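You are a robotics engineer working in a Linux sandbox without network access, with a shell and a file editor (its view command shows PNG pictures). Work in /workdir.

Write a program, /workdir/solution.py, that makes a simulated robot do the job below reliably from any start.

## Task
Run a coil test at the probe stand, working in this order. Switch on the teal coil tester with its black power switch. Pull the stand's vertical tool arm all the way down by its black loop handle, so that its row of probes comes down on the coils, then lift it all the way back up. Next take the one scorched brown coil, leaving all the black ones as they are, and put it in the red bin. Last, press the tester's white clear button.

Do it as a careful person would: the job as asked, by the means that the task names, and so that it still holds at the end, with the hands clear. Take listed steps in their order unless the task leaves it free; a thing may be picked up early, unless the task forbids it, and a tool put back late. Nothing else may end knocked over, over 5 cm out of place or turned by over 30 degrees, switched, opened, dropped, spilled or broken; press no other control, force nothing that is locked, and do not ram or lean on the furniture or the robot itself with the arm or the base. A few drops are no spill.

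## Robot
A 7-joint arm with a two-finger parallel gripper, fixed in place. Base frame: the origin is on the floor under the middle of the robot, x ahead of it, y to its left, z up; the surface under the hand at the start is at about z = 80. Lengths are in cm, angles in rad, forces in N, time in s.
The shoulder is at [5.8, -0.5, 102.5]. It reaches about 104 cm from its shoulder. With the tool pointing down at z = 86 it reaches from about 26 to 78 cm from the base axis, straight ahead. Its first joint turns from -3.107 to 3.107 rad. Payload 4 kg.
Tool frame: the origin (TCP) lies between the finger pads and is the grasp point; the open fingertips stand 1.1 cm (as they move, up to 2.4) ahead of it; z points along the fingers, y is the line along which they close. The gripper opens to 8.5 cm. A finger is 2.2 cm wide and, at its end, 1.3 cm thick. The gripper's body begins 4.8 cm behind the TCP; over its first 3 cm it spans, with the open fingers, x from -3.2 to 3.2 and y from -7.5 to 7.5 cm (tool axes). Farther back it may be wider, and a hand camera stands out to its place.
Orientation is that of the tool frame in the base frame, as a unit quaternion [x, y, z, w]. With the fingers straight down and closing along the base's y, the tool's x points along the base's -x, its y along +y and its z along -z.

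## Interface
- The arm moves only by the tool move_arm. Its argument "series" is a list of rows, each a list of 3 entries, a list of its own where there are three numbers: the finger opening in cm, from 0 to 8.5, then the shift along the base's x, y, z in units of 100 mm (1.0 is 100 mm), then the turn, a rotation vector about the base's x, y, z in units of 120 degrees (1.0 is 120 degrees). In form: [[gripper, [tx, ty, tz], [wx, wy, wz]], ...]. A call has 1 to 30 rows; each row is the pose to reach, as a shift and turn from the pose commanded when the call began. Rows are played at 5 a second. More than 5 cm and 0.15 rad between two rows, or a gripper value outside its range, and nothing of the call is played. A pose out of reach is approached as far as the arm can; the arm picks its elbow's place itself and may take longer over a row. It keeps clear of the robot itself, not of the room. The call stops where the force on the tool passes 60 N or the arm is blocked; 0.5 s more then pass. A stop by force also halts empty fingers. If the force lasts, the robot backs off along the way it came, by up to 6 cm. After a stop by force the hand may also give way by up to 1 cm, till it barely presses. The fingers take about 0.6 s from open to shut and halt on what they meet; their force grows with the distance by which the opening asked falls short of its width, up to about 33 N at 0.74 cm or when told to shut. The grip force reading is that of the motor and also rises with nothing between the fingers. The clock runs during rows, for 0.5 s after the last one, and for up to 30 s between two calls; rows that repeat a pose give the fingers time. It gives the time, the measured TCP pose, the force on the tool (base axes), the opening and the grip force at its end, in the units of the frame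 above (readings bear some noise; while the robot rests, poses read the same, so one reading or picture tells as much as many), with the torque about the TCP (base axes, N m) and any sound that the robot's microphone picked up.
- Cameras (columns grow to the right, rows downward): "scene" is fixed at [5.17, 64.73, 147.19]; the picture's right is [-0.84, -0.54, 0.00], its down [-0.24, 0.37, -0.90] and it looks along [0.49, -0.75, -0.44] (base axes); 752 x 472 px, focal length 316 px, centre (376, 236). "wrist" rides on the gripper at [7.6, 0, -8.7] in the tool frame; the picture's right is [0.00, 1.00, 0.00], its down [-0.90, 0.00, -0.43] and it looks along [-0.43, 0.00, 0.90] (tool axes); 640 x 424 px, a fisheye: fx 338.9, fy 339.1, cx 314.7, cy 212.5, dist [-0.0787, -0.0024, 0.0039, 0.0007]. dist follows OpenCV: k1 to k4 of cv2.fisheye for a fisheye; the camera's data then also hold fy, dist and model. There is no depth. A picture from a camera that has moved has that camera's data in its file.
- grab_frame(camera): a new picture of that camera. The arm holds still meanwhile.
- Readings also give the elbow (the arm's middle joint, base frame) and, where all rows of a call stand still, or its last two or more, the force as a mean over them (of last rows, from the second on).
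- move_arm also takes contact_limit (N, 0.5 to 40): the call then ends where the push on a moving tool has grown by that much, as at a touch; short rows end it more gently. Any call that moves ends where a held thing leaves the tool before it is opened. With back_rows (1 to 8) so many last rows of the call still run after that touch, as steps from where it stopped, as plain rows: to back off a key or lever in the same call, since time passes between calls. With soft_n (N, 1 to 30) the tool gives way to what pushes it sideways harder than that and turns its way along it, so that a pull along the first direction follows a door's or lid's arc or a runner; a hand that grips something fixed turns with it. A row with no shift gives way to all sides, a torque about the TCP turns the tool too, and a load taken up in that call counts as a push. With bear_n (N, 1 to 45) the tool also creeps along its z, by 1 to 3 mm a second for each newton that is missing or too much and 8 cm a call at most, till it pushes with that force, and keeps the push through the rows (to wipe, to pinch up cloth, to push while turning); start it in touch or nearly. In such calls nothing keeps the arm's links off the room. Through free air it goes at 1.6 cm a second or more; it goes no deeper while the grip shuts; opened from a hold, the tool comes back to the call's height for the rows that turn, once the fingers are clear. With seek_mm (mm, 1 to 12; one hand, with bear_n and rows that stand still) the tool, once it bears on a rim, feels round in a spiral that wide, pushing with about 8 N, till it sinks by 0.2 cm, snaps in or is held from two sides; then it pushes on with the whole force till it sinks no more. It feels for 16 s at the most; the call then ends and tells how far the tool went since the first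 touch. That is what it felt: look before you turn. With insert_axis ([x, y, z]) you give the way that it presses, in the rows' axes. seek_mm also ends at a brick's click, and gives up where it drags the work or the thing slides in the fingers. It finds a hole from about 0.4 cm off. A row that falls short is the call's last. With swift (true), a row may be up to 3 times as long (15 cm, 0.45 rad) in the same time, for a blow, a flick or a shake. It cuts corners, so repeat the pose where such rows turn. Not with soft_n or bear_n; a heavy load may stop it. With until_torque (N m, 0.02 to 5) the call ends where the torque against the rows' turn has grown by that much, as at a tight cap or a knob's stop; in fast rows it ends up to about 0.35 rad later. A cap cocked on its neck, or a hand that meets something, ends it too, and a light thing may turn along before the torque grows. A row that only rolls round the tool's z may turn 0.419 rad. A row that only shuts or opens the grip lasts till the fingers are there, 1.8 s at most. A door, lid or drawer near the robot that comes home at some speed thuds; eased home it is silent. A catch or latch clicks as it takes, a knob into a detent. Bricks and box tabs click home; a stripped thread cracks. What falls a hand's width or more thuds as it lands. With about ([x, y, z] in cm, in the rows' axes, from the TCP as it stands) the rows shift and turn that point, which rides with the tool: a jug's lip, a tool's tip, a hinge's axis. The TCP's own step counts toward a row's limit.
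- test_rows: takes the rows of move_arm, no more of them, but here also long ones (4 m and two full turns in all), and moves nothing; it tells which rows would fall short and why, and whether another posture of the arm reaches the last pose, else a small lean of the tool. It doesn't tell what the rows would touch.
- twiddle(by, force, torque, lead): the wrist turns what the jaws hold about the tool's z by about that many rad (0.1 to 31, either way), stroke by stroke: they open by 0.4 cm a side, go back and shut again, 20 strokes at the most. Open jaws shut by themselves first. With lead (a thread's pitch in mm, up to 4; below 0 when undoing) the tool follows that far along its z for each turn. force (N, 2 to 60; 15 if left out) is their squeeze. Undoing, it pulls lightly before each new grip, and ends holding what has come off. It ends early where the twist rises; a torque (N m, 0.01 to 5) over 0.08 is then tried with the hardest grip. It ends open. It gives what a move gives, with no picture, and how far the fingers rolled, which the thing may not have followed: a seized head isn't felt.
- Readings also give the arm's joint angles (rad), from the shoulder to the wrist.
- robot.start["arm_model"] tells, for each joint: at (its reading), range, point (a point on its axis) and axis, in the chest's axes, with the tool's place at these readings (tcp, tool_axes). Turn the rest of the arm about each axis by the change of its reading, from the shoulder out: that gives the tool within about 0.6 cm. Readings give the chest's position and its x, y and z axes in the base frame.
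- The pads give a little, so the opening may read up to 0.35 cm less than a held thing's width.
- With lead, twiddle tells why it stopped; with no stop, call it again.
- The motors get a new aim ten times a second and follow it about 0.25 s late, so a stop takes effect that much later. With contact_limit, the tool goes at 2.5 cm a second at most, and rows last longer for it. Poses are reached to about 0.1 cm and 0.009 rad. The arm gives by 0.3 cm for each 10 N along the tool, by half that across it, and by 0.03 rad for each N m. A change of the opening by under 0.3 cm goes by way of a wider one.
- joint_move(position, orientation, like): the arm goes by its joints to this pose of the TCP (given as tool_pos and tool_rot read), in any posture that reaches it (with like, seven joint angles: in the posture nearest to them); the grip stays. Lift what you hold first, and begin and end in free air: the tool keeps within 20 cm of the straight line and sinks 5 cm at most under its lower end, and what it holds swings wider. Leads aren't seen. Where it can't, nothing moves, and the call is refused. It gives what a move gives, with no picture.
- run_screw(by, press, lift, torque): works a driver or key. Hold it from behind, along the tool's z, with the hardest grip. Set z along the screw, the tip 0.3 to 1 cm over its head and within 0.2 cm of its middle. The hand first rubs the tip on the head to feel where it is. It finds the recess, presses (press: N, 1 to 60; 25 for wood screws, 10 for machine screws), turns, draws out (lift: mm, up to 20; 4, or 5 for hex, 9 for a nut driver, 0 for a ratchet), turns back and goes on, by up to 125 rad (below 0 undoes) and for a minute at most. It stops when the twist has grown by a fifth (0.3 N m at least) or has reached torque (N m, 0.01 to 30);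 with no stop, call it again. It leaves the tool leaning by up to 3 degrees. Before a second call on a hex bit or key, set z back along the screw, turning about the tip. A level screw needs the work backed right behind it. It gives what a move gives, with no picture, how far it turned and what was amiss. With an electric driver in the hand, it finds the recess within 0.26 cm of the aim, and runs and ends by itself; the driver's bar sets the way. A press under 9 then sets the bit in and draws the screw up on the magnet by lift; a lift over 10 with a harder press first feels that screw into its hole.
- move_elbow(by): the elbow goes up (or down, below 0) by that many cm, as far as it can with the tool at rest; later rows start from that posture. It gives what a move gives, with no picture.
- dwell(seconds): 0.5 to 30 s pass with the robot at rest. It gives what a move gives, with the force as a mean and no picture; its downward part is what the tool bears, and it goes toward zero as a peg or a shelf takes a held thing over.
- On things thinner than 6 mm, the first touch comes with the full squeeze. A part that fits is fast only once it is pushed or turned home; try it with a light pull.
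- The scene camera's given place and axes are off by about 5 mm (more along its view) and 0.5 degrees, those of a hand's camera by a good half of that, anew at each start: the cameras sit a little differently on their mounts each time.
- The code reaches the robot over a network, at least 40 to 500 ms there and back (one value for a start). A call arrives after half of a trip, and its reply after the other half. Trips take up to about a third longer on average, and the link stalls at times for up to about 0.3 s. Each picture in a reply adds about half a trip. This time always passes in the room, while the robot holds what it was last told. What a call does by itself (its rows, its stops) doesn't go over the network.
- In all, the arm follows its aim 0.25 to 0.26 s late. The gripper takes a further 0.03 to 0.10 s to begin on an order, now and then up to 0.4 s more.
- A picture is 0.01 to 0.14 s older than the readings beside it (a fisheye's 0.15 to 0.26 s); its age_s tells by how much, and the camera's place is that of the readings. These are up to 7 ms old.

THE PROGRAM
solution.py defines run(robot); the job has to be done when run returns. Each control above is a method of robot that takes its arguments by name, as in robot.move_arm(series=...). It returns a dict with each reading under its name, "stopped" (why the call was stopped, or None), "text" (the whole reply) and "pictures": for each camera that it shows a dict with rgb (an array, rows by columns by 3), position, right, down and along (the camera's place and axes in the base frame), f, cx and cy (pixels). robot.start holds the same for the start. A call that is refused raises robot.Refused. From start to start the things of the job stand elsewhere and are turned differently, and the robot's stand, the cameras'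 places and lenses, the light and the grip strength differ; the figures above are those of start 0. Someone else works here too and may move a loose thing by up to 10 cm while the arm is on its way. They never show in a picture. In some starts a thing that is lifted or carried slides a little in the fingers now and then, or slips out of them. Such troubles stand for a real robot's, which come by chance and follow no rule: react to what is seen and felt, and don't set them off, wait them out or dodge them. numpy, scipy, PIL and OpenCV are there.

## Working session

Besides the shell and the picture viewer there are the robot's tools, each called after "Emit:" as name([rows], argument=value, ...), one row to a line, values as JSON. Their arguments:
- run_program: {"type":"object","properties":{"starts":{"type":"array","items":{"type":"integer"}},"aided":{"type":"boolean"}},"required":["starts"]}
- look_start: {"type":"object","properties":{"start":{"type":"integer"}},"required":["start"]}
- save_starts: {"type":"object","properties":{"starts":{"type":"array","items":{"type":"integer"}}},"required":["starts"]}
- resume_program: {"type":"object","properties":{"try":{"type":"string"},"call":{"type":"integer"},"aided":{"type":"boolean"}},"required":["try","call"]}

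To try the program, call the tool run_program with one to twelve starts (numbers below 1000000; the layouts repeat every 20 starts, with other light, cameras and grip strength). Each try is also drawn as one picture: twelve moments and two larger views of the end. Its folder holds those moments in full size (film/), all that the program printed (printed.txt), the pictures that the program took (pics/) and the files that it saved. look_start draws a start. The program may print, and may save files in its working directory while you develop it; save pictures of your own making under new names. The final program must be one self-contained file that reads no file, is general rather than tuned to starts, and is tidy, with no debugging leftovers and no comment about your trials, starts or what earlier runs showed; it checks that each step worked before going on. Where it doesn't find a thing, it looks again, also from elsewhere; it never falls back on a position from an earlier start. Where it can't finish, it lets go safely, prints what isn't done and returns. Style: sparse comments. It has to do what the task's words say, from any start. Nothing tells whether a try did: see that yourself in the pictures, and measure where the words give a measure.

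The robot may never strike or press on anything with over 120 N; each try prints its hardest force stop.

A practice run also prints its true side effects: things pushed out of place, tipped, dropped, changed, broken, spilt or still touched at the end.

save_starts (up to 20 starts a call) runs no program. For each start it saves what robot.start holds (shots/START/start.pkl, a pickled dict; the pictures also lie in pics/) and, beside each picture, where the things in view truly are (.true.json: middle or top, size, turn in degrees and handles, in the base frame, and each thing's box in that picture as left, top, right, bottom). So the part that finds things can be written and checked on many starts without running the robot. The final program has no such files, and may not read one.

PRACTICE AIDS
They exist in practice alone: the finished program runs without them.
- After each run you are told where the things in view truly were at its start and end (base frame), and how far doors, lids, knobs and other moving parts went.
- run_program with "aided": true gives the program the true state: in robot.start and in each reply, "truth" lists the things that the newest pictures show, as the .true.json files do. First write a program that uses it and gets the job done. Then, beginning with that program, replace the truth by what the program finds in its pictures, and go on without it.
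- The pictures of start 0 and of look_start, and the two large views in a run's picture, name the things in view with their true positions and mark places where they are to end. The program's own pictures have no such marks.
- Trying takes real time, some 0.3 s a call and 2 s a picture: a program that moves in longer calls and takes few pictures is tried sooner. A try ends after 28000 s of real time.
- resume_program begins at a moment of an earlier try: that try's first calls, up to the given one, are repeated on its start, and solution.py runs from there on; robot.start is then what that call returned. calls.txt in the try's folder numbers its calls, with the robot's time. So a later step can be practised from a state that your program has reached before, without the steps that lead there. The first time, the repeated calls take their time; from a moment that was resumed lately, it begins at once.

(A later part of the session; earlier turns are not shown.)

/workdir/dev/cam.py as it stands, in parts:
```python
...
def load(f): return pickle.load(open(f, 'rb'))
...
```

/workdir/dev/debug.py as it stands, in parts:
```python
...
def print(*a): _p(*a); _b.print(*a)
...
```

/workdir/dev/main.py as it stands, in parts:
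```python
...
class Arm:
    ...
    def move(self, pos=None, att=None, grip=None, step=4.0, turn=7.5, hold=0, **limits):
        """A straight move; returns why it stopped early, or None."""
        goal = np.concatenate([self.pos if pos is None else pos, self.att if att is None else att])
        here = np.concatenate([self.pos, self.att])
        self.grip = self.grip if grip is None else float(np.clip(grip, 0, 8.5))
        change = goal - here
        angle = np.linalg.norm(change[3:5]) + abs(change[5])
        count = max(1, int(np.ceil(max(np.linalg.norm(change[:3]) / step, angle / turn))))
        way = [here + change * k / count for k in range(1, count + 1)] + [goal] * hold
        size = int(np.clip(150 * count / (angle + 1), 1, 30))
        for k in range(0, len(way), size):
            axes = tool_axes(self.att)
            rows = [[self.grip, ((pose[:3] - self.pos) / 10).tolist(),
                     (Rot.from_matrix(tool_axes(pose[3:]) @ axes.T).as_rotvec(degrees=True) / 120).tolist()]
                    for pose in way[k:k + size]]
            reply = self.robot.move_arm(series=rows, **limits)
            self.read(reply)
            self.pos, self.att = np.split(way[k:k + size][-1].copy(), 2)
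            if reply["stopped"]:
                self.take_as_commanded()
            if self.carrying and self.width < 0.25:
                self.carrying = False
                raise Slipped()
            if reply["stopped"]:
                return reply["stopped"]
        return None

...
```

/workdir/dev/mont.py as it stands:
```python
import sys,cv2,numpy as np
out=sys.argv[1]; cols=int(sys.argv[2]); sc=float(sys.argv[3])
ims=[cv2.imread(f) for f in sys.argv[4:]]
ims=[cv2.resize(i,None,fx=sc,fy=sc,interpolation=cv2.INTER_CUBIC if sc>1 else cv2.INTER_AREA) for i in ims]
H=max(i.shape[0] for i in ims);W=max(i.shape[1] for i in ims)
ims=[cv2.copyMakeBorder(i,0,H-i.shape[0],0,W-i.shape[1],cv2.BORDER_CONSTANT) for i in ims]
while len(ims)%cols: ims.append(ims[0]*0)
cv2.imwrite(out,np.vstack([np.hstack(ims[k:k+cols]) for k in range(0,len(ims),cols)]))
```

```bash
cd /workdir && grep move_arm runs/006_start14/printed.txt | sed -n '1,62p' | sed 's/move_arm //; s/ Tz [-0-9.]*//' | cut -c1-150 | awk 'NR<=2|| NR>=14'
```

```text
1 t5.3 20 [46.87, 3.8, 115.22] [ 12.   1. 223.] F [0.7, -0.1, 0.1] w 8.53 q [2.18, -0.11, 2.02, 1.49, 0.11, 1.39, 0.6] 
2 t10.1 20 [56.34, 4.27, 103.54] [24.  3. 87.] F [0.5, -0.1, -0.2] w 8.53 q [2.62, -0.24, 2.48, 1.78, 0.21, 0.76, -1.84] 
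20 t43.6 3 [64.45, 11.08, 98.45] [21.  3. 89.] F [0.5, 0.7, -0.8] w 1.72 q [2.8, -0.6, 2.32, 1.51, 0.62, 0.9, -2.21] 
21 t46.6 11 [64.66, 3.5, 104.21] [25.  2. 30.] F [0.05, 0.26, 0.26] w 8.5 q [2.73, -0.43, 2.51, 1.52, 0.36, 0.85, -2.92] 
23 t50.1 11 [54.8, -21.16, 118.05] [58. -1. -1.] F [-0.43, -0.17, 0.35] w 8.5 q [1.52, 0.0, 2.34, 1.9, -1.1, 0.75, -1.68] 
25 t54.1 15 [57.18, -23.13, 121.01] [61. -0. 89.] F [-0.14, -0.25, -0.05] w 8.5 q [1.41, -0.09, 2.15, 1.79, -1.01, 0.7, -0.2] 
27 t57.7 4 [64.41, -22.74, 119.51] [61. -0. 90.] F [0.76, -0.69, -0.46] w 4.54 q [1.76, -0.28, 2.24, 1.68, -0.72, 0.46, -0.46] 
29 t61.9 8 [70.62, -22.82, 115.87] [61. -0. 90.] F [0.0, 0.2, 0.7] w 4.54 q [2.02, -0.43, 2.36, 1.59, -0.57, 0.32, -0.57] 
30 t63.9 4 [70.65, -22.8, 115.99] [61. -0. 90.] F [1.52, -0.41, 2.02] w 1.78 q [2.02, -0.43, 2.36, 1.59, -0.57, 0.32, -0.56] 
31 t68.6 20 [70.67, -22.81, 106.5] [61. -0. 90.] F [0.5, 0.0, 5.7] w 1.78 q [1.92, -0.65, 2.14, 1.78, -0.55, 0.0, -0.4] 
32 t70.3 5 [70.67, -22.82, 106.01] [61. -0. 90.] F [2.03, 1.2, 6.73] w 1.78 q [1.91, -0.66, 2.14, 1.78, -0.54, -0.01, -0.39] 
33 t72.1 5 [70.67, -22.8, 105.43] [61. -0. 90.] F [2.11, 1.13, 6.87] w 1.78 q [1.91, -0.68, 2.13, 1.79, -0.53, -0.03, -0.39] 
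34 t73.8 5 [70.68, -22.82, 105.05] [61.  0. 90.] F [2.09, 1.29, 6.99] w 1.78 q [1.91, -0.69, 2.13, 1.79, -0.53, -0.04, -0.38]  heard: thud
35 t75.6 5 [70.69, -22.82, 104.81] [61.  0. 90.] F [1.46, 0.93, 10.14] w 1.78 q [1.91, -0.7, 2.12, 1.8, -0.52, -0.05, -0.38] 
36 t77.3 5 [70.69, -22.81, 104.6] [61.  0. 90.] F [0.07, 1.13, 15.12] w 1.78 q [1.9, -0.71, 2.11, 1.8, -0.52, -0.06, -0.38] 
37 t79.1 5 [70.69, -22.81, 104.6] [61. -0. 90.] F [-1.28, 0.73, 22.28] w 1.78 q [1.9, -0.71, 2.1, 1.8, -0.52, -0.07, -0.38] 
38 t83.8 20 [70.69, -22.8, 112.21] [60.  0. 90.] F [4.4, -1.2, -1.2] w 1.78 q [1.98, -0.5, 2.3, 1.66, -0.62, 0.23, -0.46] 
39 t85.5 5 [70.67, -22.79, 113.02] [60.  0. 90.] F [3.33, -0.54, -0.25] w 1.78 q [1.99, -0.48, 2.32, 1.65, -0.61, 0.26, -0.48] 
40 t87.3 5 [70.7, -22.79, 113.53] [60.  0. 90.] F [3.71, -0.22, -0.73] w 1.78 q [2.0, -0.47, 2.33, 1.64, -0.61, 0.27, -0.49] 
41 t89.0 5 [70.7, -22.79, 114.17] [61.  0. 90.] F [2.18, -0.33, -1.0] w 1.78 q [2.0, -0.46, 2.33, 1.63, -0.61, 0.28, -0.5] 
42 t90.8 5 [70.67, -22.82, 114.64] [61.  0. 90.] F [1.28, -0.52, -1.03] w 1.78 q [2.0, -0.45, 2.34, 1.62, -0.6, 0.3, -0.51] 
43 t92.5 5 [70.66, -22.81, 115.31] [61.  0. 90.] F [1.5, -0.45, -0.63] w 1.78 q [2.01, -0.44, 2.35, 1.6, -0.6, 0.31, -0.53] 
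44 t94.2 5 [70.69, -22.79, 115.66] [61.  0. 90.] F [-1.59, -0.29, -1.22] w 1.78 q [2.02, -0.44, 2.36, 1.6, -0.59, 0.32, -0.54] 
45 t96.0 5 [70.7, -22.8, 116.03] [61.  0. 90.] F [-2.33, 1.56, -5.05] w 1.78 q [2.02, -0.43, 2.37, 1.59, -0.59, 0.34, -0.55] 
46 t97.7 5 [70.7, -22.8, 116.03] [60.  0. 90.] F [0.15, -0.04, -13.9] w 1.78 q [2.02, -0.43, 2.37, 1.58, -0.58, 0.34, -0.56] 
47 t99.2 4 [70.69, -22.8, 116.03] [61.  0. 90.] F [-2.0, -1.1, 1.2] w 1.78 q [2.02, -0.43, 2.37, 1.59, -0.58, 0.34, -0.55] 
48 t101.0 4 [70.67, -22.77, 116.02] [61.  0. 90.] F [-0.17, -0.19, -0.87] w 4.5 q [2.01, -0.43, 2.36, 1.59, -0.59, 0.33, -0.55] 
49 t102.7 5 [62.88, -22.86, 120.62] [61. -0. 90.] F [0.5, -0.7, -0.6] w 4.5 q [1.68, -0.24, 2.2, 1.69, -0.77, 0.52, -0.43] 
50 t106.5 15 [54.63, -20.9, 118.14] [58. -0. -0.] F [-0.03, 0.01, 0.32] w 8.44 q [1.48, 0.01, 2.3, 1.9, -1.1, 0.77, -1.68] 
52 t110.6 15 [56.57, -22.89, 121.04] [61.  0. 90.] F [-0.02, 0.08, 0.3] w 8.44 q [1.53, -0.06, 2.32, 1.8, -1.06, 0.76, -0.16] 
54 t115.3 16 [63.61, -23.3, 107.54] [50. -1. -1.] F [-0.08, -0.22, -0.29] w 8.44 q [2.14, -0.34, 2.67, 1.76, -0.77, 0.43, -1.92] 
56 t117.4 5 [63.58, -32.6, 107.46] [50. -1. -1.] F [0.02, -0.54, 0.03] w 8.44 q [1.99, -0.48, 2.62, 1.57, -0.64, 0.55, -1.93] 
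58 t119.5 4 [69.77, -31.97, 102.98] [50. -1. -0.] F [0.35, -0.22, -0.44] w 2.6 q [2.15, -0.62, 2.68, 1.48, -0.61, 0.44, -1.98] 
60 t121.5 4 [73.14, -32.04, 99.97] [50. -1. -0.] F [0.28, -0.05, -0.31] w 2.6 q [2.22, -0.71, 2.7, 1.42, -0.58, 0.4, -2.0] 
62 t124.0 4 [76.08, -32.04, 97.8] [50. -1. -0.] F [0.1, -0.2, -0.4] w 2.6 q [2.28, -0.79, 2.73, 1.34, -0.56, 0.38, -2.02] 
63 t126.0 4 [76.08, -32.0, 97.8] [50. -1. -0.] F [-0.03, 0.41, 0.02] w 0.65 q [2.28, -0.79, 2.72, 1.34, -0.56, 0.38, -2.02] 
64 t128.1 7 [75.44, -32.02, 101.27] [50. -1. -0.] F [-0.3, 0.0, -0.1] w 0.62 q [2.27, -0.73, 2.73, 1.32, -0.5, 0.44, -2.11] 
65 t130.4 8 [55.58, -32.0, 102.24] [50. -1. -0.] F [-0.7, 0.4, 0.8] w 0.62 q [1.61, -0.51, 2.29, 1.86, -0.7, 0.39, -1.7] 
66 t133.9 13 [47.73, 8.95, 101.68] [ 0. -1. 31.] F [-0.19, 0.42, 0.32] w 0.62 q [2.82, -0.36, 2.46, 1.6, 0.25, 1.26, -3.0] 
68 t135.8 4 [49.68, 6.28, 96.11] [ 0. -1. 30.] F [0.15, -0.49, -0.69] w 0.62 q [2.8, -0.44, 2.51, 1.67, 0.3, 1.12, -3.01] 
70 t137.8 4 [47.93, 8.98, 101.78] [ 1. -1. 31.] F [-0.37, -0.07, 0.82] w 0.62 q [2.81, -0.36, 2.44, 1.6, 0.26, 1.26, -3.01] 
72 t139.6 3 [48.04, 7.49, 101.73] [ 1. -1. 30.] F [-0.04, -0.29, 0.12] w 0.62 q [2.79, -0.35, 2.48, 1.61, 0.24, 1.26, -2.99] 
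74 t141.7 4 [49.83, 6.03, 95.9] [ 0. -1. 29.] F [0.49, 0.11, -0.84] w 0.62 q [2.8, -0.45, 2.51, 1.67, 0.31, 1.12, -3.01] 
76 t143.7 4 [48.05, 9.2, 101.58] [ 1. -1. 31.] F [-0.14, 0.35, 0.26] w 0.62 q [2.83, -0.36, 2.47, 1.6, 0.25, 1.26, -3.01] 
78 t145.7 4 [49.86, 7.74, 96.03] [ 1. -1. 31.] F [0.27, 0.01, -0.8] w 0.62 q [2.84, -0.46, 2.5, 1.66, 0.31, 1.12, -3.02] 
80 t150.2 9 [49.93, 7.56, 88.02] [ 0. -1. 31.] F [-0.2, 0.1, -0.2] w 0.62 q [2.91, -0.56, 2.61, 1.78, 0.37, 0.9, -3.06] 
82 t152.4 4 [49.93, 7.54, 88.02] [ 1. -1. 31.] F [0.06, 0.0, -0.01] w 2.61 q [2.9, -0.56, 2.61, 1.78, 0.37, 0.89, -3.06] 
83 t153.9 4 [49.81, 7.56, 95.99] [ 1. -1. 31.] F [0.3, -0.7, -0.8] w 2.61 q [2.86, -0.44, 2.55, 1.66, 0.29, 1.11, -2.99] 
84 t155.5 4 [48.16, 9.22, 101.38] [ 0. -1. 31.] F [-0.73, 0.08, 0.37] w 2.61 q [2.86, -0.36, 2.51, 1.6, 0.24, 1.25, -2.99] 
86 t158.1 7 [64.62, 3.78, 104.05] [25.  2. 30.] F [0.87, 0.0, -0.1] w 8.51 q [2.75, -0.42, 2.54, 1.52, 0.34, 0.84, -2.9] 
88 t160.1 4 [71.04, 2.28, 94.89] [ 5. -1. 27.] F [0.6, 0.2, 0.1] w 0.0 q [2.95, -0.87, 2.63, 0.91, 0.42, 1.35, -2.89] 
```

```bash
cd /workdir; python3 - <<'E'
import pickle,numpy as np
for i in range(20):
    s=pickle.load(open(f'shots/{i}/start.pkl','rb')); print(i,s['tool_pos'],s['joint angles'])
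E
```

```text
0 [33.06, -17.96, 126.97] [-0.288, 0.093, 0.361, 1.035, -0.037, 2.019, -2.51]
1 [30.93, -21.43, 127.0] [-0.693, 0.108, 0.026, 1.014, -0.003, 2.019, -2.424]
2 [31.63, -20.35, 127.01] [-0.55, 0.101, 0.154, 1.023, -0.017, 2.019, -2.447]
3 [26.99, -26.18, 126.99] [-0.621, 0.122, 0.351, 1.002, -0.047, 2.025, -2.192]
4 [34.26, -15.56, 126.99] [-0.054, 0.089, 0.539, 1.045, -0.051, 2.019, -2.571]
5 [34.17, -15.75, 127.0] [-0.044, 0.089, 0.559, 1.045, -0.052, 2.019, -2.564]
6 [-1.14, -37.6, 126.88] [-1.768, 0.248, -0.01, 0.841, 0.003, 2.051, -1.381]
7 [19.94, -31.93, 127.0] [-0.967, 0.155, 0.265, 0.962, -0.045, 2.03, -1.932]
8 [33.23, -17.68, 126.99] [-0.258, 0.093, 0.386, 1.037, -0.038, 2.019, -2.515]
9 [15.13, -34.43, 127.01] [-1.108, 0.176, 0.291, 0.935, -0.056, 2.037, -1.772]
10 [31.33, -20.79, 127.0] [-0.597, 0.103, 0.113, 1.019, -0.012, 2.019, -2.436]
11 [37.6, 0.43, 127.0] [2.004, -0.267, 1.538, 1.08, 0.302, 2.051, 2.817]
12 [13.1, -35.29, 127.01] [-1.192, 0.185, 0.265, 0.923, -0.054, 2.039, -1.714]
13 [14.92, -34.54, 127.0] [-1.143, 0.178, 0.253, 0.934, -0.049, 2.037, -1.772]
14 [37.52, 3.37, 126.99] [2.103, -0.265, 1.548, 1.079, 0.3, 2.051, 2.728]
15 [36.98, -6.84, 127.02] [0.707, 0.099, 1.108, 1.072, -0.099, 2.023, -2.786]
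16 [19.46, -32.18, 126.99] [-0.846, 0.159, 0.452, 0.965, -0.077, 2.033, -1.883]
17 [2.43, -37.49, 126.98] [-1.496, 0.23, 0.274, 0.866, -0.07, 2.051, -1.412]
18 [37.59, 1.19, 127.03] [2.025, -0.264, 1.539, 1.079, 0.298, 2.051, 2.798]
19 [35.59, 12.15, 127.0] [0.049, 0.105, -0.407, 1.028, 0.045, 2.018, 2.707]
```

Emit:
run_program(starts=[104,105,108,109,112,113,116,117], aided=true)

```text
start 104: the program ran to its end; ended at 232 s after 144 calls; force stops 0; side effects: none; picture: runs/007_start104/film.png
truly, at the start (base frame, cm): tester power switch middle [58.5, -42.2, 88.1], turned to 0.0 degrees (shut 0.0, open 90.0); vertical tool arm middle [38.9, -71.2, 119.8], slid to 0.0 (shut 0.0, open 11.4); coil part middle [33.9, -76.2, 94.2], turned -135.0 degrees; reject bin middle [22.0, -33.6, 82.5], turned -111.0 degrees; tester clear button middle [52.1, -48.6, 87.1], slid to -0.0 (shut 0.0, open 0.4)
truly, at the end (base frame, cm): tester power switch middle [58.5, -42.2, 88.1], turned to 90.0 degrees (shut 0.0, open 90.0); vertical tool arm middle [38.9, -71.2, 119.8], slid to 0.0 (shut 0.0, open 11.4); coil part middle [22.0, -33.5, 82.7], turned -27.0 degrees; reject bin middle [22.0, -33.6, 82.5], turned -111.0 degrees; tester clear button middle [52.1, -48.6, 87.1], slid to -0.0 (shut 0.0, open 0.4)
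truly, parts that move: tester power switch turns from 0 (shut) to 90 (open) degrees: 0 at the start, 0 to 90 on the way, 90 at the end; vertical tool arm slides from 0 (shut) to 114 (open) mm: 0 at the start, 0 to 114 on the way, 0 at the end; tester clear button slides from 0 (shut) to 4 (open) mm: -0 at the start, -0 to 4 on the way, -0 at the end; first test probe slides from 0 (shut) to 6 (open) mm: -0 at the start, -0 to -0 on the way, -0 at the end; second test probe slides from 0 (shut) to 6 (open) mm: -0 at the start, -0 to 3 on the way, -0 at the end; third test probe slides from 0 (shut) to 6 (open) mm: -0 at the start, -0 to 3.7 on the way, -0 at the end; fourth test probe slides from 0 (shut) to 6 (open) mm: -0 at the start, -0 to 3.9 on the way, -0 at the end; fifth test probe slides from 0 (shut) to 6 (open) mm: -0 at the start, -0 to 3.8 on the way, -0 at the end
TEST DROP after row 15
67 [16.84, -62.0, 102.06] test drop
79 [-4.2, -78.28, 82.84] stopped in row 4: the force on the tool changed by as much as was asked; the commanded pose now lies on the ro
99 [16.15, -44.99, 101.77] stopped in row 15: the held thing left the tool; the commanded pose is now the measured one
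119 [17.75, -65.35, 82.55] stopped in row 4: the force on the tool changed by as much as was asked; the commanded pose now lies on the ro
The coil test is done.

start 105: the program ran to its end; ended at 213 s after 100 calls; force stops 0; side effects: none; picture: runs/007_start105/film.png
truly, at the start (base frame, cm): tester power switch middle [61.2, 11.5, 88.1], turned to 0.0 degrees (shut 0.0, open 90.0); vertical tool arm middle [67.8, -22.9, 119.8], slid to 0.0 (shut 0.0, open 11.4); coil part middle [67.8, -29.9, 94.2], turned -90.0 degrees; reject bin middle [37.1, -44.4, 82.5], turned 134.0 degrees; tester clear button middle [61.2, 2.5, 87.1], slid to -0.0 (shut 0.0, open 0.4)
truly, at the end (base frame, cm): tester power switch middle [61.2, 11.5, 88.1], turned to 90.0 degrees (shut 0.0, open 90.0); vertical tool arm middle [67.8, -22.9, 119.8], slid to 0.0 (shut 0.0, open 11.4); coil part middle [36.2, -42.2, 81.1], turned -44.0 degrees; reject bin middle [37.1, -44.4, 82.5], turned 134.0 degrees; tester clear button middle [61.2, 2.5, 87.1], slid to -0.0 (shut 0.0, open 0.4); fourth test probe middle [68.4, -17.7, 108.0], slid to -0.0 (shut 0.0, open 0.6); fifth test probe middle [68.4, -21.9, 108.0], slid to -0.0 (shut 0.0, open 0.6); sixth test probe middle [68.4, -23.8, 108.0], slid to -0.0 (shut 0.0, open 0.6)
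truly, parts that move: tester power switch turns from 0 (shut) to 90 (open) degrees: 0 at the start, 0 to 90 on the way, 90 at the end; vertical tool arm slides from 0 (shut) to 114 (open) mm: 0 at the start, 0 to 114 on the way, 0 at the end; tester clear button slides from 0 (shut) to 4 (open) mm: -0 at the start, -0 to 4 on the way, -0 at the end; infeed speed switch turns from 0 (shut) to 90 (open) degrees: 0 at the start, 0 to 0 on the way, 0 at the end; first test probe slides from 0 (shut) to 6 (open) mm: -0 at the start, -0 to -0 on the way, -0 at the end; second test probe slides from 0 (shut) to 6 (open) mm: -0 at the start, -0 to 3 on the way, -0 at the end; third test probe slides from 0 (shut) to 6 (open) mm: -0 at the start, -0 to 3.7 on the way, -0 at the end; infeed stop button slides from 0 (shut) to 4 (open) mm: -0 at the start, -0 to -0 on the way, -0 at the end
TEST DROP after row 8
64 [60.6, -31.92, 101.25] test drop
The coil test is done.

start 108: the program ran to its end; ended at 168 s after 78 calls; force stops 0; side effects: none; picture: runs/007_start108/film.png
truly, at the start (base frame, cm): tester power switch middle [54.9, -38.7, 88.1], turned to 0.0 degrees (shut 0.0, open 90.0); vertical tool arm middle [35.3, -67.7, 119.8], slid to 0.0 (shut 0.0, open 11.4); coil part middle [30.3, -72.6, 94.2], turned -135.0 degrees; reject bin middle [13.0, -58.6, 82.5], turned 16.0 degrees; tester clear button middle [48.6, -45.0, 87.1], slid to -0.0 (shut 0.0, open 0.4); first test probe middle [45.1, -58.7, 108.0], slid to -0.0 (shut 0.0, open 0.6); second test probe middle [43.7, -60.1, 108.0], slid to -0.0 (shut 0.0, open 0.6); third test probe middle [40.8, -63.0, 108.0], slid to -0.0 (shut 0.0, open 0.6); fourth test probe middle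 [39.4, -64.4, 108.0], slid to -0.0 (shut 0.0, open 0.6)
truly, at the end (base frame, cm): tester power switch middle [54.9, -38.7, 88.1], turned to 90.0 degrees (shut 0.0, open 90.0); vertical tool arm middle [35.3, -67.7, 119.8], slid to 0.0 (shut 0.0, open 11.4); coil part middle [6.5, -56.1, 83.3], turned 11.0 degrees; reject bin middle [12.9, -58.6, 82.5], turned 16.0 degrees; tester clear button middle [48.6, -45.0, 87.1], slid to -0.0 (shut 0.0, open 0.4)
truly, parts that move: tester power switch turns from 0 (shut) to 90 (open) degrees: 0 at the start, 0 to 90 on the way, 90 at the end; vertical tool arm slides from 0 (shut) to 114 (open) mm: 0 at the start, 0 to 114 on the way, 0 at the end; tester clear button slides from 0 (shut) to 4 (open) mm: -0 at the start, -0 to 4 on the way, -0 at the end; first test probe slides from 0 (shut) to 6 (open) mm: -0 at the start, -0 to -0 on the way, -0 at the end; second test probe slides from 0 (shut) to 6 (open) mm: -0 at the start, -0 to 3 on the way, -0 at the end; third test probe slides from 0 (shut) to 6 (open) mm: -0 at the start, -0 to 3.7 on the way, -0 at the end; fourth test probe slides from 0 (shut) to 6 (open) mm: -0 at the start, -0 to 3.9 on the way, -0 at the end; fifth test probe slides from 0 (shut) to 6 (open) mm: -0 at the start, -0 to 3.8 on the way, -0 at the end
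TEST DROP after row 15
64 [13.46, -58.33, 102.02] test drop
The coil test is done.

start 109: the program ran to its end; ended at 147 s after 80 calls; force stops 0; side effects: none; picture: runs/007_start109/film.png
truly, at the start (base frame, cm): tester power switch middle [62.0, -38.7, 88.1], turned to 0.0 degrees (shut 0.0, open 90.0); vertical tool arm middle [42.4, -67.7, 119.8], slid to 0.0 (shut 0.0, open 11.4); coil part middle [37.4, -72.6, 94.2], turned -135.0 degrees; reject bin middle [16.6, -62.8, 82.5], turned -64.0 degrees; tester clear button middle [55.7, -45.0, 87.1], slid to -0.0 (shut 0.0, open 0.4)
truly, at the end (base frame, cm): tester power switch middle [62.0, -38.7, 88.1], turned to 90.0 degrees (shut 0.0, open 90.0); vertical tool arm middle [42.4, -67.7, 119.8], slid to 0.0 (shut 0.0, open 11.4); coil part middle [16.5, -63.3, 81.1], turned -98.0 degrees; reject bin middle [16.6, -62.8, 82.5], turned -64.0 degrees; tester clear button middle [55.7, -45.0, 87.1], slid to -0.0 (shut 0.0, open 0.4)
truly, parts that move: tester power switch turns from 0 (shut) to 90 (open) degrees: 0 at the start, 0 to 90 on the way, 90 at the end; vertical tool arm slides from 0 (shut) to 114 (open) mm: 0 at the start, 0 to 114 on the way, 0 at the end; tester clear button slides from 0 (shut) to 4 (open) mm: -0 at the start, -0 to 4 on the way, -0 at the end; second test probe slides from 0 (shut) to 6 (open) mm: -0 at the start, -0 to 3 on the way, -0 at the end; third test probe slides from 0 (shut) to 6 (open) mm: -0 at the start, -0 to 3.7 on the way, -0 at the end; fourth test probe slides from 0 (shut) to 6 (open) mm: -0 at the start, -0 to 3.9 on the way, -0 at the end; infeed speed switch turns from 0 (shut) to 90 (open) degrees: 0 at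 the start, 0 to 0 on the way, 0 at the end; infeed stop button slides from 0 (shut) to 4 (open) mm: -0 at the start, -0 to -0 on the way, -0 at the end
TEST DROP after row 16
65 [20.56, -58.17, 101.95] test drop
The coil test is done.

start 112: the program ran to its end; ended at 202 s after 119 calls; force stops 0; side effects: none; picture: runs/007_start112/film.png
truly, at the start (base frame, cm): tester power switch middle [47.9, -38.7, 88.1], turned to 0.0 degrees (shut 0.0, open 90.0); vertical tool arm middle [28.2, -67.7, 119.8], slid to 0.0 (shut 0.0, open 11.4); coil part middle [23.2, -72.6, 94.2], turned -135.0 degrees; reject bin middle [8.9, -40.6, 82.5], turned -144.0 degrees; tester clear button middle [41.5, -45.0, 87.1], slid to -0.0 (shut 0.0, open 0.4); first test probe middle [38.0, -58.7, 108.0], slid to -0.0 (shut 0.0, open 0.6)
truly, at the end (base frame, cm): tester power switch middle [47.9, -38.7, 88.1], turned to 90.0 degrees (shut 0.0, open 90.0); vertical tool arm middle [28.2, -67.7, 119.8], slid to -0.0 (shut 0.0, open 11.4); coil part middle [11.0, -41.4, 81.1], turned -140.0 degrees; reject bin middle [8.9, -40.6, 82.5], turned -144.0 degrees; tester clear button middle [41.5, -45.0, 87.1], slid to -0.0 (shut 0.0, open 0.4)
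truly, parts that move: tester power switch turns from 0 (shut) to 90 (open) degrees: 0 at the start, 0 to 90 on the way, 90 at the end; vertical tool arm slides from 0 (shut) to 114 (open) mm: 0 at the start, 0 to 114 on the way, -0 at the end; tester clear button slides from 0 (shut) to 4 (open) mm: -0 at the start, -0 to 4 on the way, -0 at the end; first test probe slides from 0 (shut) to 6 (open) mm: -0 at the start, -0 to -0 on the way, -0 at the end; second test probe slides from 0 (shut) to 6 (open) mm: -0 at the start, -0 to 3 on the way, -0 at the end; third test probe slides from 0 (shut) to 6 (open) mm: -0 at the start, -0 to 3.7 on the way, -0 at the end; fourth test probe slides from 0 (shut) to 6 (open) mm: -0 at the start, -0 to 3.9 on the way, -0 at the end; fifth test probe slides from 0 (shut) to 6 (open) mm: -0 at the start, -0 to 3.8 on the way, -0 at the end
TEST DROP after row 13
64 [9.27, -61.49, 101.88] test drop
81 [2.42, -62.12, 101.42] stopped in row 7: the held thing left the tool; the commanded pose is now the measured one
94 [5.59, -61.51, 83.15] stopped in row 4: the force on the tool changed by as much as was asked; the commanded pose now lies on the ro
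The coil test is done.

start 113: the program ran to its end; ended at 179 s after 102 calls; force stops 0; side effects: none; picture: runs/007_start113/film.png
truly, at the start (base frame, cm): tester power switch middle [62.0, -38.7, 88.1], turned to 0.0 degrees (shut 0.0, open 90.0); vertical tool arm middle [42.4, -67.7, 119.8], slid to 0.0 (shut 0.0, open 11.4); coil part middle [37.4, -72.6, 94.2], turned -135.0 degrees; reject bin middle [29.7, -45.8, 82.5], turned -67.0 degrees; tester clear button middle [55.7, -45.0, 87.1], slid to -0.0 (shut 0.0, open 0.4)
truly, at the end (base frame, cm): tester power switch middle [62.0, -38.7, 88.1], turned to 90.0 degrees (shut 0.0, open 90.0); vertical tool arm middle [42.4, -67.7, 119.8], slid to 0.0 (shut 0.0, open 11.4); coil part middle [29.5, -43.8, 81.1], turned -72.0 degrees; reject bin middle [29.7, -45.8, 82.5], turned -67.0 degrees; tester clear button middle [55.7, -45.0, 87.1], slid to -0.0 (shut 0.0, open 0.4)
truly, parts that move: tester power switch turns from 0 (shut) to 90 (open) degrees: 0 at the start, 0 to 90 on the way, 90 at the end; vertical tool arm slides from 0 (shut) to 114 (open) mm: 0 at the start, 0 to 114 on the way, 0 at the end; tester clear button slides from 0 (shut) to 4 (open) mm: -0 at the start, -0 to 4 on the way, -0 at the end; infeed speed switch turns from 0 (shut) to 90 (open) degrees: 0 at the start, 0 to 0 on the way, 0 at the end; seventh test probe slides from 0 (shut) to 6 (open) mm: -0 at the start, -0 to -0 on the way, -0 at the end; first test probe slides from 0 (shut) to 6 (open) mm: -0 at the start, -0 to -0 on the way, -0 at the end; second test probe slides from 0 (shut) to 6 (open) mm: -0 at the start, -0 to 3 on the way, -0 at the end; third test probe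 slides from 0 (shut) to 6 (open) mm: -0 at the start, -0 to 3.7 on the way, -0 at the end
TEST DROP after row 7
65 [34.37, -72.38, 101.23] test drop
The coil test is done.

start 116: the program ran to its end; ended at 210 s after 119 calls; force stops 0; side effects: none; picture: runs/007_start116/film.png
truly, at the start (base frame, cm): tester power switch middle [62.0, -38.7, 88.1], turned to 0.0 degrees (shut 0.0, open 90.0); vertical tool arm middle [42.4, -67.7, 119.8], slid to 0.0 (shut 0.0, open 11.4); coil part middle [37.4, -72.6, 94.2], turned -135.0 degrees; reject bin middle [13.1, -42.9, 82.5], turned 166.0 degrees; tester clear button middle [55.7, -45.0, 87.1], slid to -0.0 (shut 0.0, open 0.4)
truly, at the end (base frame, cm): tester power switch middle [62.0, -38.7, 88.1], turned to 90.0 degrees (shut 0.0, open 90.0); vertical tool arm middle [42.4, -67.7, 119.8], slid to 0.0 (shut 0.0, open 11.4); coil part middle [13.0, -43.6, 82.7], turned 80.0 degrees; reject bin middle [13.1, -42.9, 82.5], turned 166.0 degrees; tester clear button middle [55.7, -45.0, 87.1], slid to -0.0 (shut 0.0, open 0.4)
truly, parts that move: tester power switch turns from 0 (shut) to 90 (open) degrees: 0 at the start, 0 to 90 on the way, 90 at the end; vertical tool arm slides from 0 (shut) to 114 (open) mm: 0 at the start, 0 to 114 on the way, 0 at the end; tester clear button slides from 0 (shut) to 4 (open) mm: -0 at the start, -0 to 4 on the way, -0 at the end; first test probe slides from 0 (shut) to 6 (open) mm: -0 at the start, -0 to -0 on the way, -0 at the end; second test probe slides from 0 (shut) to 6 (open) mm: -0 at the start, -0 to 3 on the way, -0 at the end; third test probe slides from 0 (shut) to 6 (open) mm: -0 at the start, -0 to 3.7 on the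 way, -0 at the end; fourth test probe slides from 0 (shut) to 6 (open) mm: -0 at the start, -0 to 3.9 on the way, -0 at the end; infeed speed switch turns from 0 (shut) to 90 (open) degrees: 0 at the start, 0 to 0 on the way, 0 at the end
TEST DROP after row 19
65 [16.56, -49.96, 101.71] test drop
79 [29.78, -35.02, 85.82] stopped in row 7: the held thing left the tool; the commanded pose is now the measured one
91 [30.77, -35.03, 82.37] stopped in row 4: the force on the tool changed by as much as was asked; the commanded pose now lies on the ro
The coil test is done.

start 117: the program ran to its end; ended at 136 s after 79 calls; force stops 0; side effects: none; picture: runs/007_start117/film.png
truly, at the start (base frame, cm): tester power switch middle [54.9, -38.7, 88.1], turned to 0.0 degrees (shut 0.0, open 90.0); vertical tool arm middle [35.3, -67.7, 119.8], slid to 0.0 (shut 0.0, open 11.4); coil part middle [30.3, -72.6, 94.2], turned -135.0 degrees; reject bin middle [4.5, -54.4, 82.5], turned 103.0 degrees; tester clear button middle [48.6, -45.0, 87.1], slid to -0.0 (shut 0.0, open 0.4); first test probe middle [45.1, -58.7, 108.0], slid to -0.0 (shut 0.0, open 0.6); second test probe middle [43.7, -60.1, 108.0], slid to -0.0 (shut 0.0, open 0.6); third test probe middle [40.8, -63.0, 108.0], slid to -0.0 (shut 0.0, open 0.6); fourth test probe middle [39.4, -64.4, 108.0], slid to -0.0 (shut 0.0, open 0.6); fifth test probe middle [36.5, -67.3, 108.0], slid to -0.0 (shut 0.0, open 0.6)
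truly, at the end (base frame, cm): tester power switch middle [54.9, -38.7, 88.1], turned to 90.0 degrees (shut 0.0, open 90.0); vertical tool arm middle [35.3, -67.7, 119.8], slid to 0.0 (shut 0.0, open 11.4); coil part middle [2.1, -55.0, 81.1], turned 39.0 degrees; reject bin middle [4.5, -54.2, 82.5], turned 103.0 degrees; tester clear button middle [48.6, -45.0, 87.1], slid to -0.0 (shut 0.0, open 0.4)
truly, parts that move: tester power switch turns from 0 (shut) to 90 (open) degrees: 0 at the start, 0 to 90 on the way, 90 at the end; vertical tool arm slides from 0 (shut) to 114 (open) mm: 0 at the start, 0 to 114 on the way, 0 at the end; tester clear button slides from 0 (shut) to 4 (open) mm: -0 at the start, -0 to 4 on the way, -0 at the end; first test probe slides from 0 (shut) to 6 (open) mm: -0 at the start, -0 to -0 on the way, -0 at the end; second test probe slides from 0 (shut) to 6 (open) mm: -0 at the start, -0 to 3 on the way, -0 at the end; third test probe slides from 0 (shut) to 6 (open) mm: -0 at the start, -0 to 3.7 on the way, -0 at the end; fourth test probe slides from 0 (shut) to 6 (open) mm: -0 at the start, -0 to 3.9 on the way, -0 at the end; fifth test probe slides from 0 (shut) to 6 (open) mm: -0 at the start, -0 to 3.8 on the way, -0 at the end
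TEST DROP after row 21
65 [8.11, -56.33, 101.88] test drop
The coil test is done.
```

```bash
cd /workdir && ls runs/007_start104; for s in 104 ; do echo == $s; sed -n '/TEST DROP/,$p' runs/007_start$s/log.txt | grep -v "reject bin" | sed 's/ q \[[^]]*\]//; s/\[[0-9.]*s\]//' | cut -c1-170 | head -110; done
```

```text
calls.txt
film
film.png
log.txt
pics
printed.txt
solution.py
== 104
TEST DROP after row 15
67 t117.5 3 [16.84, -62.0, 102.06] [ 35. -36. -46.] F [-0.1, -0.3, 0.0] w 0.0 STOP test drop
68 t118.9 4 [14.67, -59.82, 104.54] [ 35. -36. -46.] F [-0.3, -0.3, 0.4] w 0.0 
69 t121.3 9 [22.95, -34.32, 101.42] [ -0.  -0. -44.] F [0.2, 0.6, -0.2] w 0.0 
70 picture wrist
      truth coil part [-2.5, -77.4, 82.3] 43.0 90
    find_bin (1.12, Frame([ 22.   -33.7   79.99], 160.0)) 
    bin_holds_coil False 
71 t124.3 9 [20.82, -58.67, 101.36] [  1.  -5. -60.] F [0.1, -0.6, 0.2] w 0.0 
72 picture wrist
      truth coil part [-2.5, -77.4, 82.3] 43.0 90
73 t126.0 5 [13.13, -62.88, 101.7] [  1.  -5. -60.] F [-0.3, -0.4, 0.0] w 0.0 
74 picture wrist
      truth coil part [-2.5, -77.4, 82.3] 43.0 90
    find_rings (ring([ -4.11 -78.65  80.26] miss 0.13 dir 47 (blob[ 69 185], blob[119 185])), ring([ 86.26 -61.31  89.07] miss 0.11 dir -3 (blob[600 355], blob[620 346]))
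    find_coil ring([ -4.11 -78.65  80.26] miss 0.13 dir 47 (blob[ 69 185], blob[119 185])) 
    plan_grasp ([ -9.52 -23.12  52.62], 2.69, [-0.24  0.16  2.24], None) 
75 t131.4 20 [-3.1, -75.24, 89.62] [ -9. -23.  53.] F [-0.2, -0.2, 0.1] w 2.68 
76 picture wrist
      truth coil part [-2.5, -77.4, 82.3] 43.0 90
    seen_again ring([ -3.99 -78.71  80.3 ] miss 0.26 dir 45 (blob[ 69 185], blob[119 185], blob[309 212])) 
77 t132.9 4 [-3.71, -77.11, 85.65] [ -9. -23.  53.] F [0.1, -0.5, -0.5] w 2.68 
78 picture wrist
      truth coil part [-2.5, -77.4, 82.3] 43.0 90
    seen_again ring([ -3.96 -78.73  80.3 ] miss 0.29 dir 45 (blob[ 69 185], blob[119 185], blob[309 212], blob[311 252])) 
79 t135.2 4 [-4.2, -78.28, 82.84] [ -9. -23.  53.] F [-0.4, -0.6, 1.4] w 2.68 STOP stopped in row 4: the force on the tool changed by as much as was asked; the commanded 
80 t136.0 1 [-4.13, -78.24, 83.05] [ -9. -23.  53.] F [-0.7, 0.2, 0.4] w 2.68 
81 t137.8 4 [-4.08, -78.33, 83.47] [ -9. -23.  53.] F [0.6, 0.6, 3.5] w 0.25 
82 t139.8 4 [-4.08, -78.32, 83.48] [ -9. -23.  53.] F [0.0, 0.1, -0.1] w 2.71 
83 t141.2 4 [-3.53, -76.66, 86.7] [ -9. -23.  53.] F [0.5, 0.5, -0.2] w 2.71 
84 t145.6 19 [22.69, -34.21, 101.7] [ -0.  -0. -44.] F [-0.1, 0.3, 0.2] w 2.71 
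85 picture wrist
      truth coil part [-2.7, -77.1, 82.3] 53.0 90
    find_bin (1.11, Frame([ 22.   -33.7   79.99], 160.0)) 
    bin_holds_coil False 
86 t149.7 13 [1.38, -70.72, 99.92] [ -3. -20. -77.] F [-0.0, -0.9, 0.1] w 2.71 
87 picture wrist
      truth coil part [-2.7, -77.1, 82.3] 53.0 90
88 t151.4 5 [-7.34, -72.74, 101.1] [ -3. -20. -77.] F [-0.2, 0.2, 0.1] w 2.71 
89 picture wrist
      truth coil part [-2.7, -77.1, 82.3] 53.0 90
    find_rings (ring([ -3.86 -78.63  80.38] miss 0.01 dir -124 (blob[267 148], blob[366 146]))) 
    find_coil ring([ -3.86 -78.63  80.38] miss 0.01 dir -124 (blob[267 148], blob[366 146])) 
    plan_grasp ([ -9.45 -23.15  62.8 ], 2.71, [-0.08  0.06  2.14], None) 
90 t156.7 20 [-2.55, -75.55, 89.73] [-10. -23.  63.] F [0.2, -0.4, 0.4] w 2.71 
91 t157.7 2 [-2.59, -75.55, 89.74] [ -9. -23.  63.] F [0.2, -0.1, -0.0] w 2.71 
92 picture wrist
      truth coil part [-2.7, -77.1, 82.3] 53.0 90
    seen_again ring([ -3.83 -78.69  80.3 ] miss 0.03 dir -125 (blob[267 148], blob[366 146], blob[316 214])) 
93 t159.2 4 [-3.19, -77.37, 85.6] [ -9. -23.  63.] F [-0.1, -0.2, -0.5] w 2.71 
94 picture wrist
      truth coil part [-2.7, -77.1, 82.3] 53.0 90
    seen_again ring([ -3.83 -78.67  80.33] miss 0.03 dir -126 (blob[267 148], blob[366 146], blob[316 214], blob[319 255])) 
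95 t161.3 4 [-3.83, -78.75, 82.67] [-10. -23.  63.] F [-0.4, 1.1, 3.2] w 2.72 
96 t162.9 4 [-4.0, -78.77, 82.71] [-10. -23.  63.] F [-1.0, 1.1, 3.4] w 1.69 
97 t164.9 7 [-4.46, -78.14, 85.84] [-10. -23.  63.] F [-0.2, 0.7, 1.0] w 1.69 
98 t167.0 7 [-4.47, -78.08, 102.11] [-10. -23.  63.] F [0.2, 0.1, 0.2] w 1.69 
99 t170.6 20 [16.15, -44.99, 101.77] [ -2.  -6. -18.] F [1.5, -0.1, -0.4] w 0.03 STOP stopped in row 15: the held thing left the tool; the commanded pose is now the measu
100 t172.0 4 [16.11, -44.66, 105.8] [ -2.  -6. -18.] F [-0.5, -0.2, 0.4] w 0.03 
101 t174.0 7 [22.36, -34.35, 101.78] [ -0.   0. -44.] F [-0.1, -0.0, -0.2] w 0.03 
102 picture wrist
      truth coil part [19.7, -64.0, 82.3] 37.0 90
    find_bin (1.12, Frame([ 22.   -33.7   79.99], 160.0)) 
    bin_holds_coil False 
103 t176.1 5 [20.03, -43.35, 101.91] [  0.   0. -57.] F [-0.1, -0.5, -0.1] w 0.03 
104 picture wrist
      truth coil part [19.7, -64.0, 82.3] 37.0 90
105 t177.9 5 [12.54, -47.96, 101.7] [  0.   0. -57.] F [-0.5, -0.4, -0.1] w 0.03 
106 picture wrist
      truth coil part [19.7, -64.0, 82.3] 37.0 90
    find_rings (ring([ 18.35 -66.95  78.41] miss 0.03 dir 48 (blob[203 294], blob[270 299]))) 
107 t179.7 5 [19.77, -42.91, 101.8] [ -0.   0. -57.] F [0.6, 0.7, 0.2] w 0.03 
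108 picture wrist
      truth coil part [19.7, -64.0, 82.3] 37.0 90
109 t181.4 5 [12.19, -47.77, 101.77] [ -0.   0. -57.] F [-0.3, -0.1, -0.3] w 0.03 
110 picture wrist
      truth coil part [19.7, -64.0, 82.3] 37.0 90
    find_rings (ring([ 18.29 -67.36  78.03] miss 0.03 dir 58 (blob[205 298], blob[272 302]))) 
111 t183.4 6 [19.63, -61.27, 101.39] [  1.  -5. -61.] F [0.3, -0.3, -0.3] w 0.03 
112 picture wrist
      truth coil part [19.7, -64.0, 82.3] 37.0 90
113 t185.2 5 [11.84, -65.51, 101.73] [  1.  -5. -61.] F [-0.3, -0.4, -0.0] w 0.03 
114 picture wrist
      truth coil part [19.7, -64.0, 82.3] 37.0 90
    find_rings (ring([ 18.17 -65.24  80.29] miss 0.01 dir 36 (blob[286 161], blob[382 161]))) 
    find_coil ring([ 18.17 -65.24  80.29] miss 0.01 dir 36 (blob[286 161], blob[382 161])) 
    plan_grasp ([-0.38 -4.99 40.64], 2.58, [-0.19  0.03  1.95], None) 
115 t189.3 16 [17.84, -64.65, 90.13] [-1. -5. 41.] F [0.2, 0.3, -0.3] w 2.61 
116 picture wrist
      truth coil part [19.7, -64.0, 82.3] 37.0 90
    seen_again ring([ 18.17 -65.24  80.3 ] miss 0.03 dir 36 (blob[286 161], blob[382 161], blob[314 208])) 
117 t190.8 4 [17.77, -64.97, 85.78] [-1. -5. 41.] F [0.3, -0.5, -0.5] w 2.61 
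118 picture wrist
      truth coil part [19.7, -64.0, 82.3] 37.0 90
    seen_again ring([ 18.18 -65.24  80.26] miss 0.02 dir 36 (blob[286 161], blob[382 161], blob[314 208], blob[313 246])) 
119 t193.3 4 [17.75, -65.35, 82.55] [-1. -5. 41.] F [0.3, 0.1, 0.9] w 2.61 STOP stopped in row 4: the force on the tool changed by as much as was asked; the commanded pos
120 t194.1 1 [17.74, -65.24, 82.67] [-1. -5. 41.] F [0.0, 0.1, -0.2] w 2.61 
121 t195.7 4 [17.73, -65.24, 82.67] [-1. -5. 41.] F [0.0, -0.0, -0.1] w 1.69 
122 t197.7 7 [17.26, -64.79, 86.08] [-1. -5. 41.] F [0.5, 1.0, -0.7] w 1.69 
123 t199.7 7 [15.6, -63.07, 101.97] [-1. -5. 41.] F [0.5, -0.5, -0.9] w 1.69 
124 t203.1 14 [22.51, -34.25, 101.42] [ -0.   0. -44.] F [-0.3, 0.4, 0.0] w 1.69 
125 picture wrist
      truth coil part [24.1, -36.0, 101.2] 1.0 94
    find_bin (1.12, Frame([ 22.   -33.7   79.99], 158.0)) 
    plan_release ([  0.    -0.   -24.26], [ 22.   -33.7   85.89]) 
126 t205.2 5 [22.01, -33.53, 93.8] [ -0.  -0. -24.] F [-0.6, -0.3, -1.1] w 1.69 
127 picture wrist
      truth coil part [24.1, -34.6, 93.6] 18.0 94
    find_bin (0.91, Frame([ 21.8  -33.5   79.99], 158.0)) 
128 t209.7 9 [21.93, -33.64, 85.83] [ -0.  -0. -24.] F [0.2, 0.4, 0.1] w 1.69 
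```

```bash
cd /workdir && f(){ ls runs/007_start$1/pics/*wrist.png | tail -n $2 | head -1; }; python3 dev/mont.py v/a.png 3 0.8 $(f 104 3) $(f 108 3) $(f 116 3) $(f 117 3) $(f 105 3) $(f 112 3)
```

```text
(no output)
```

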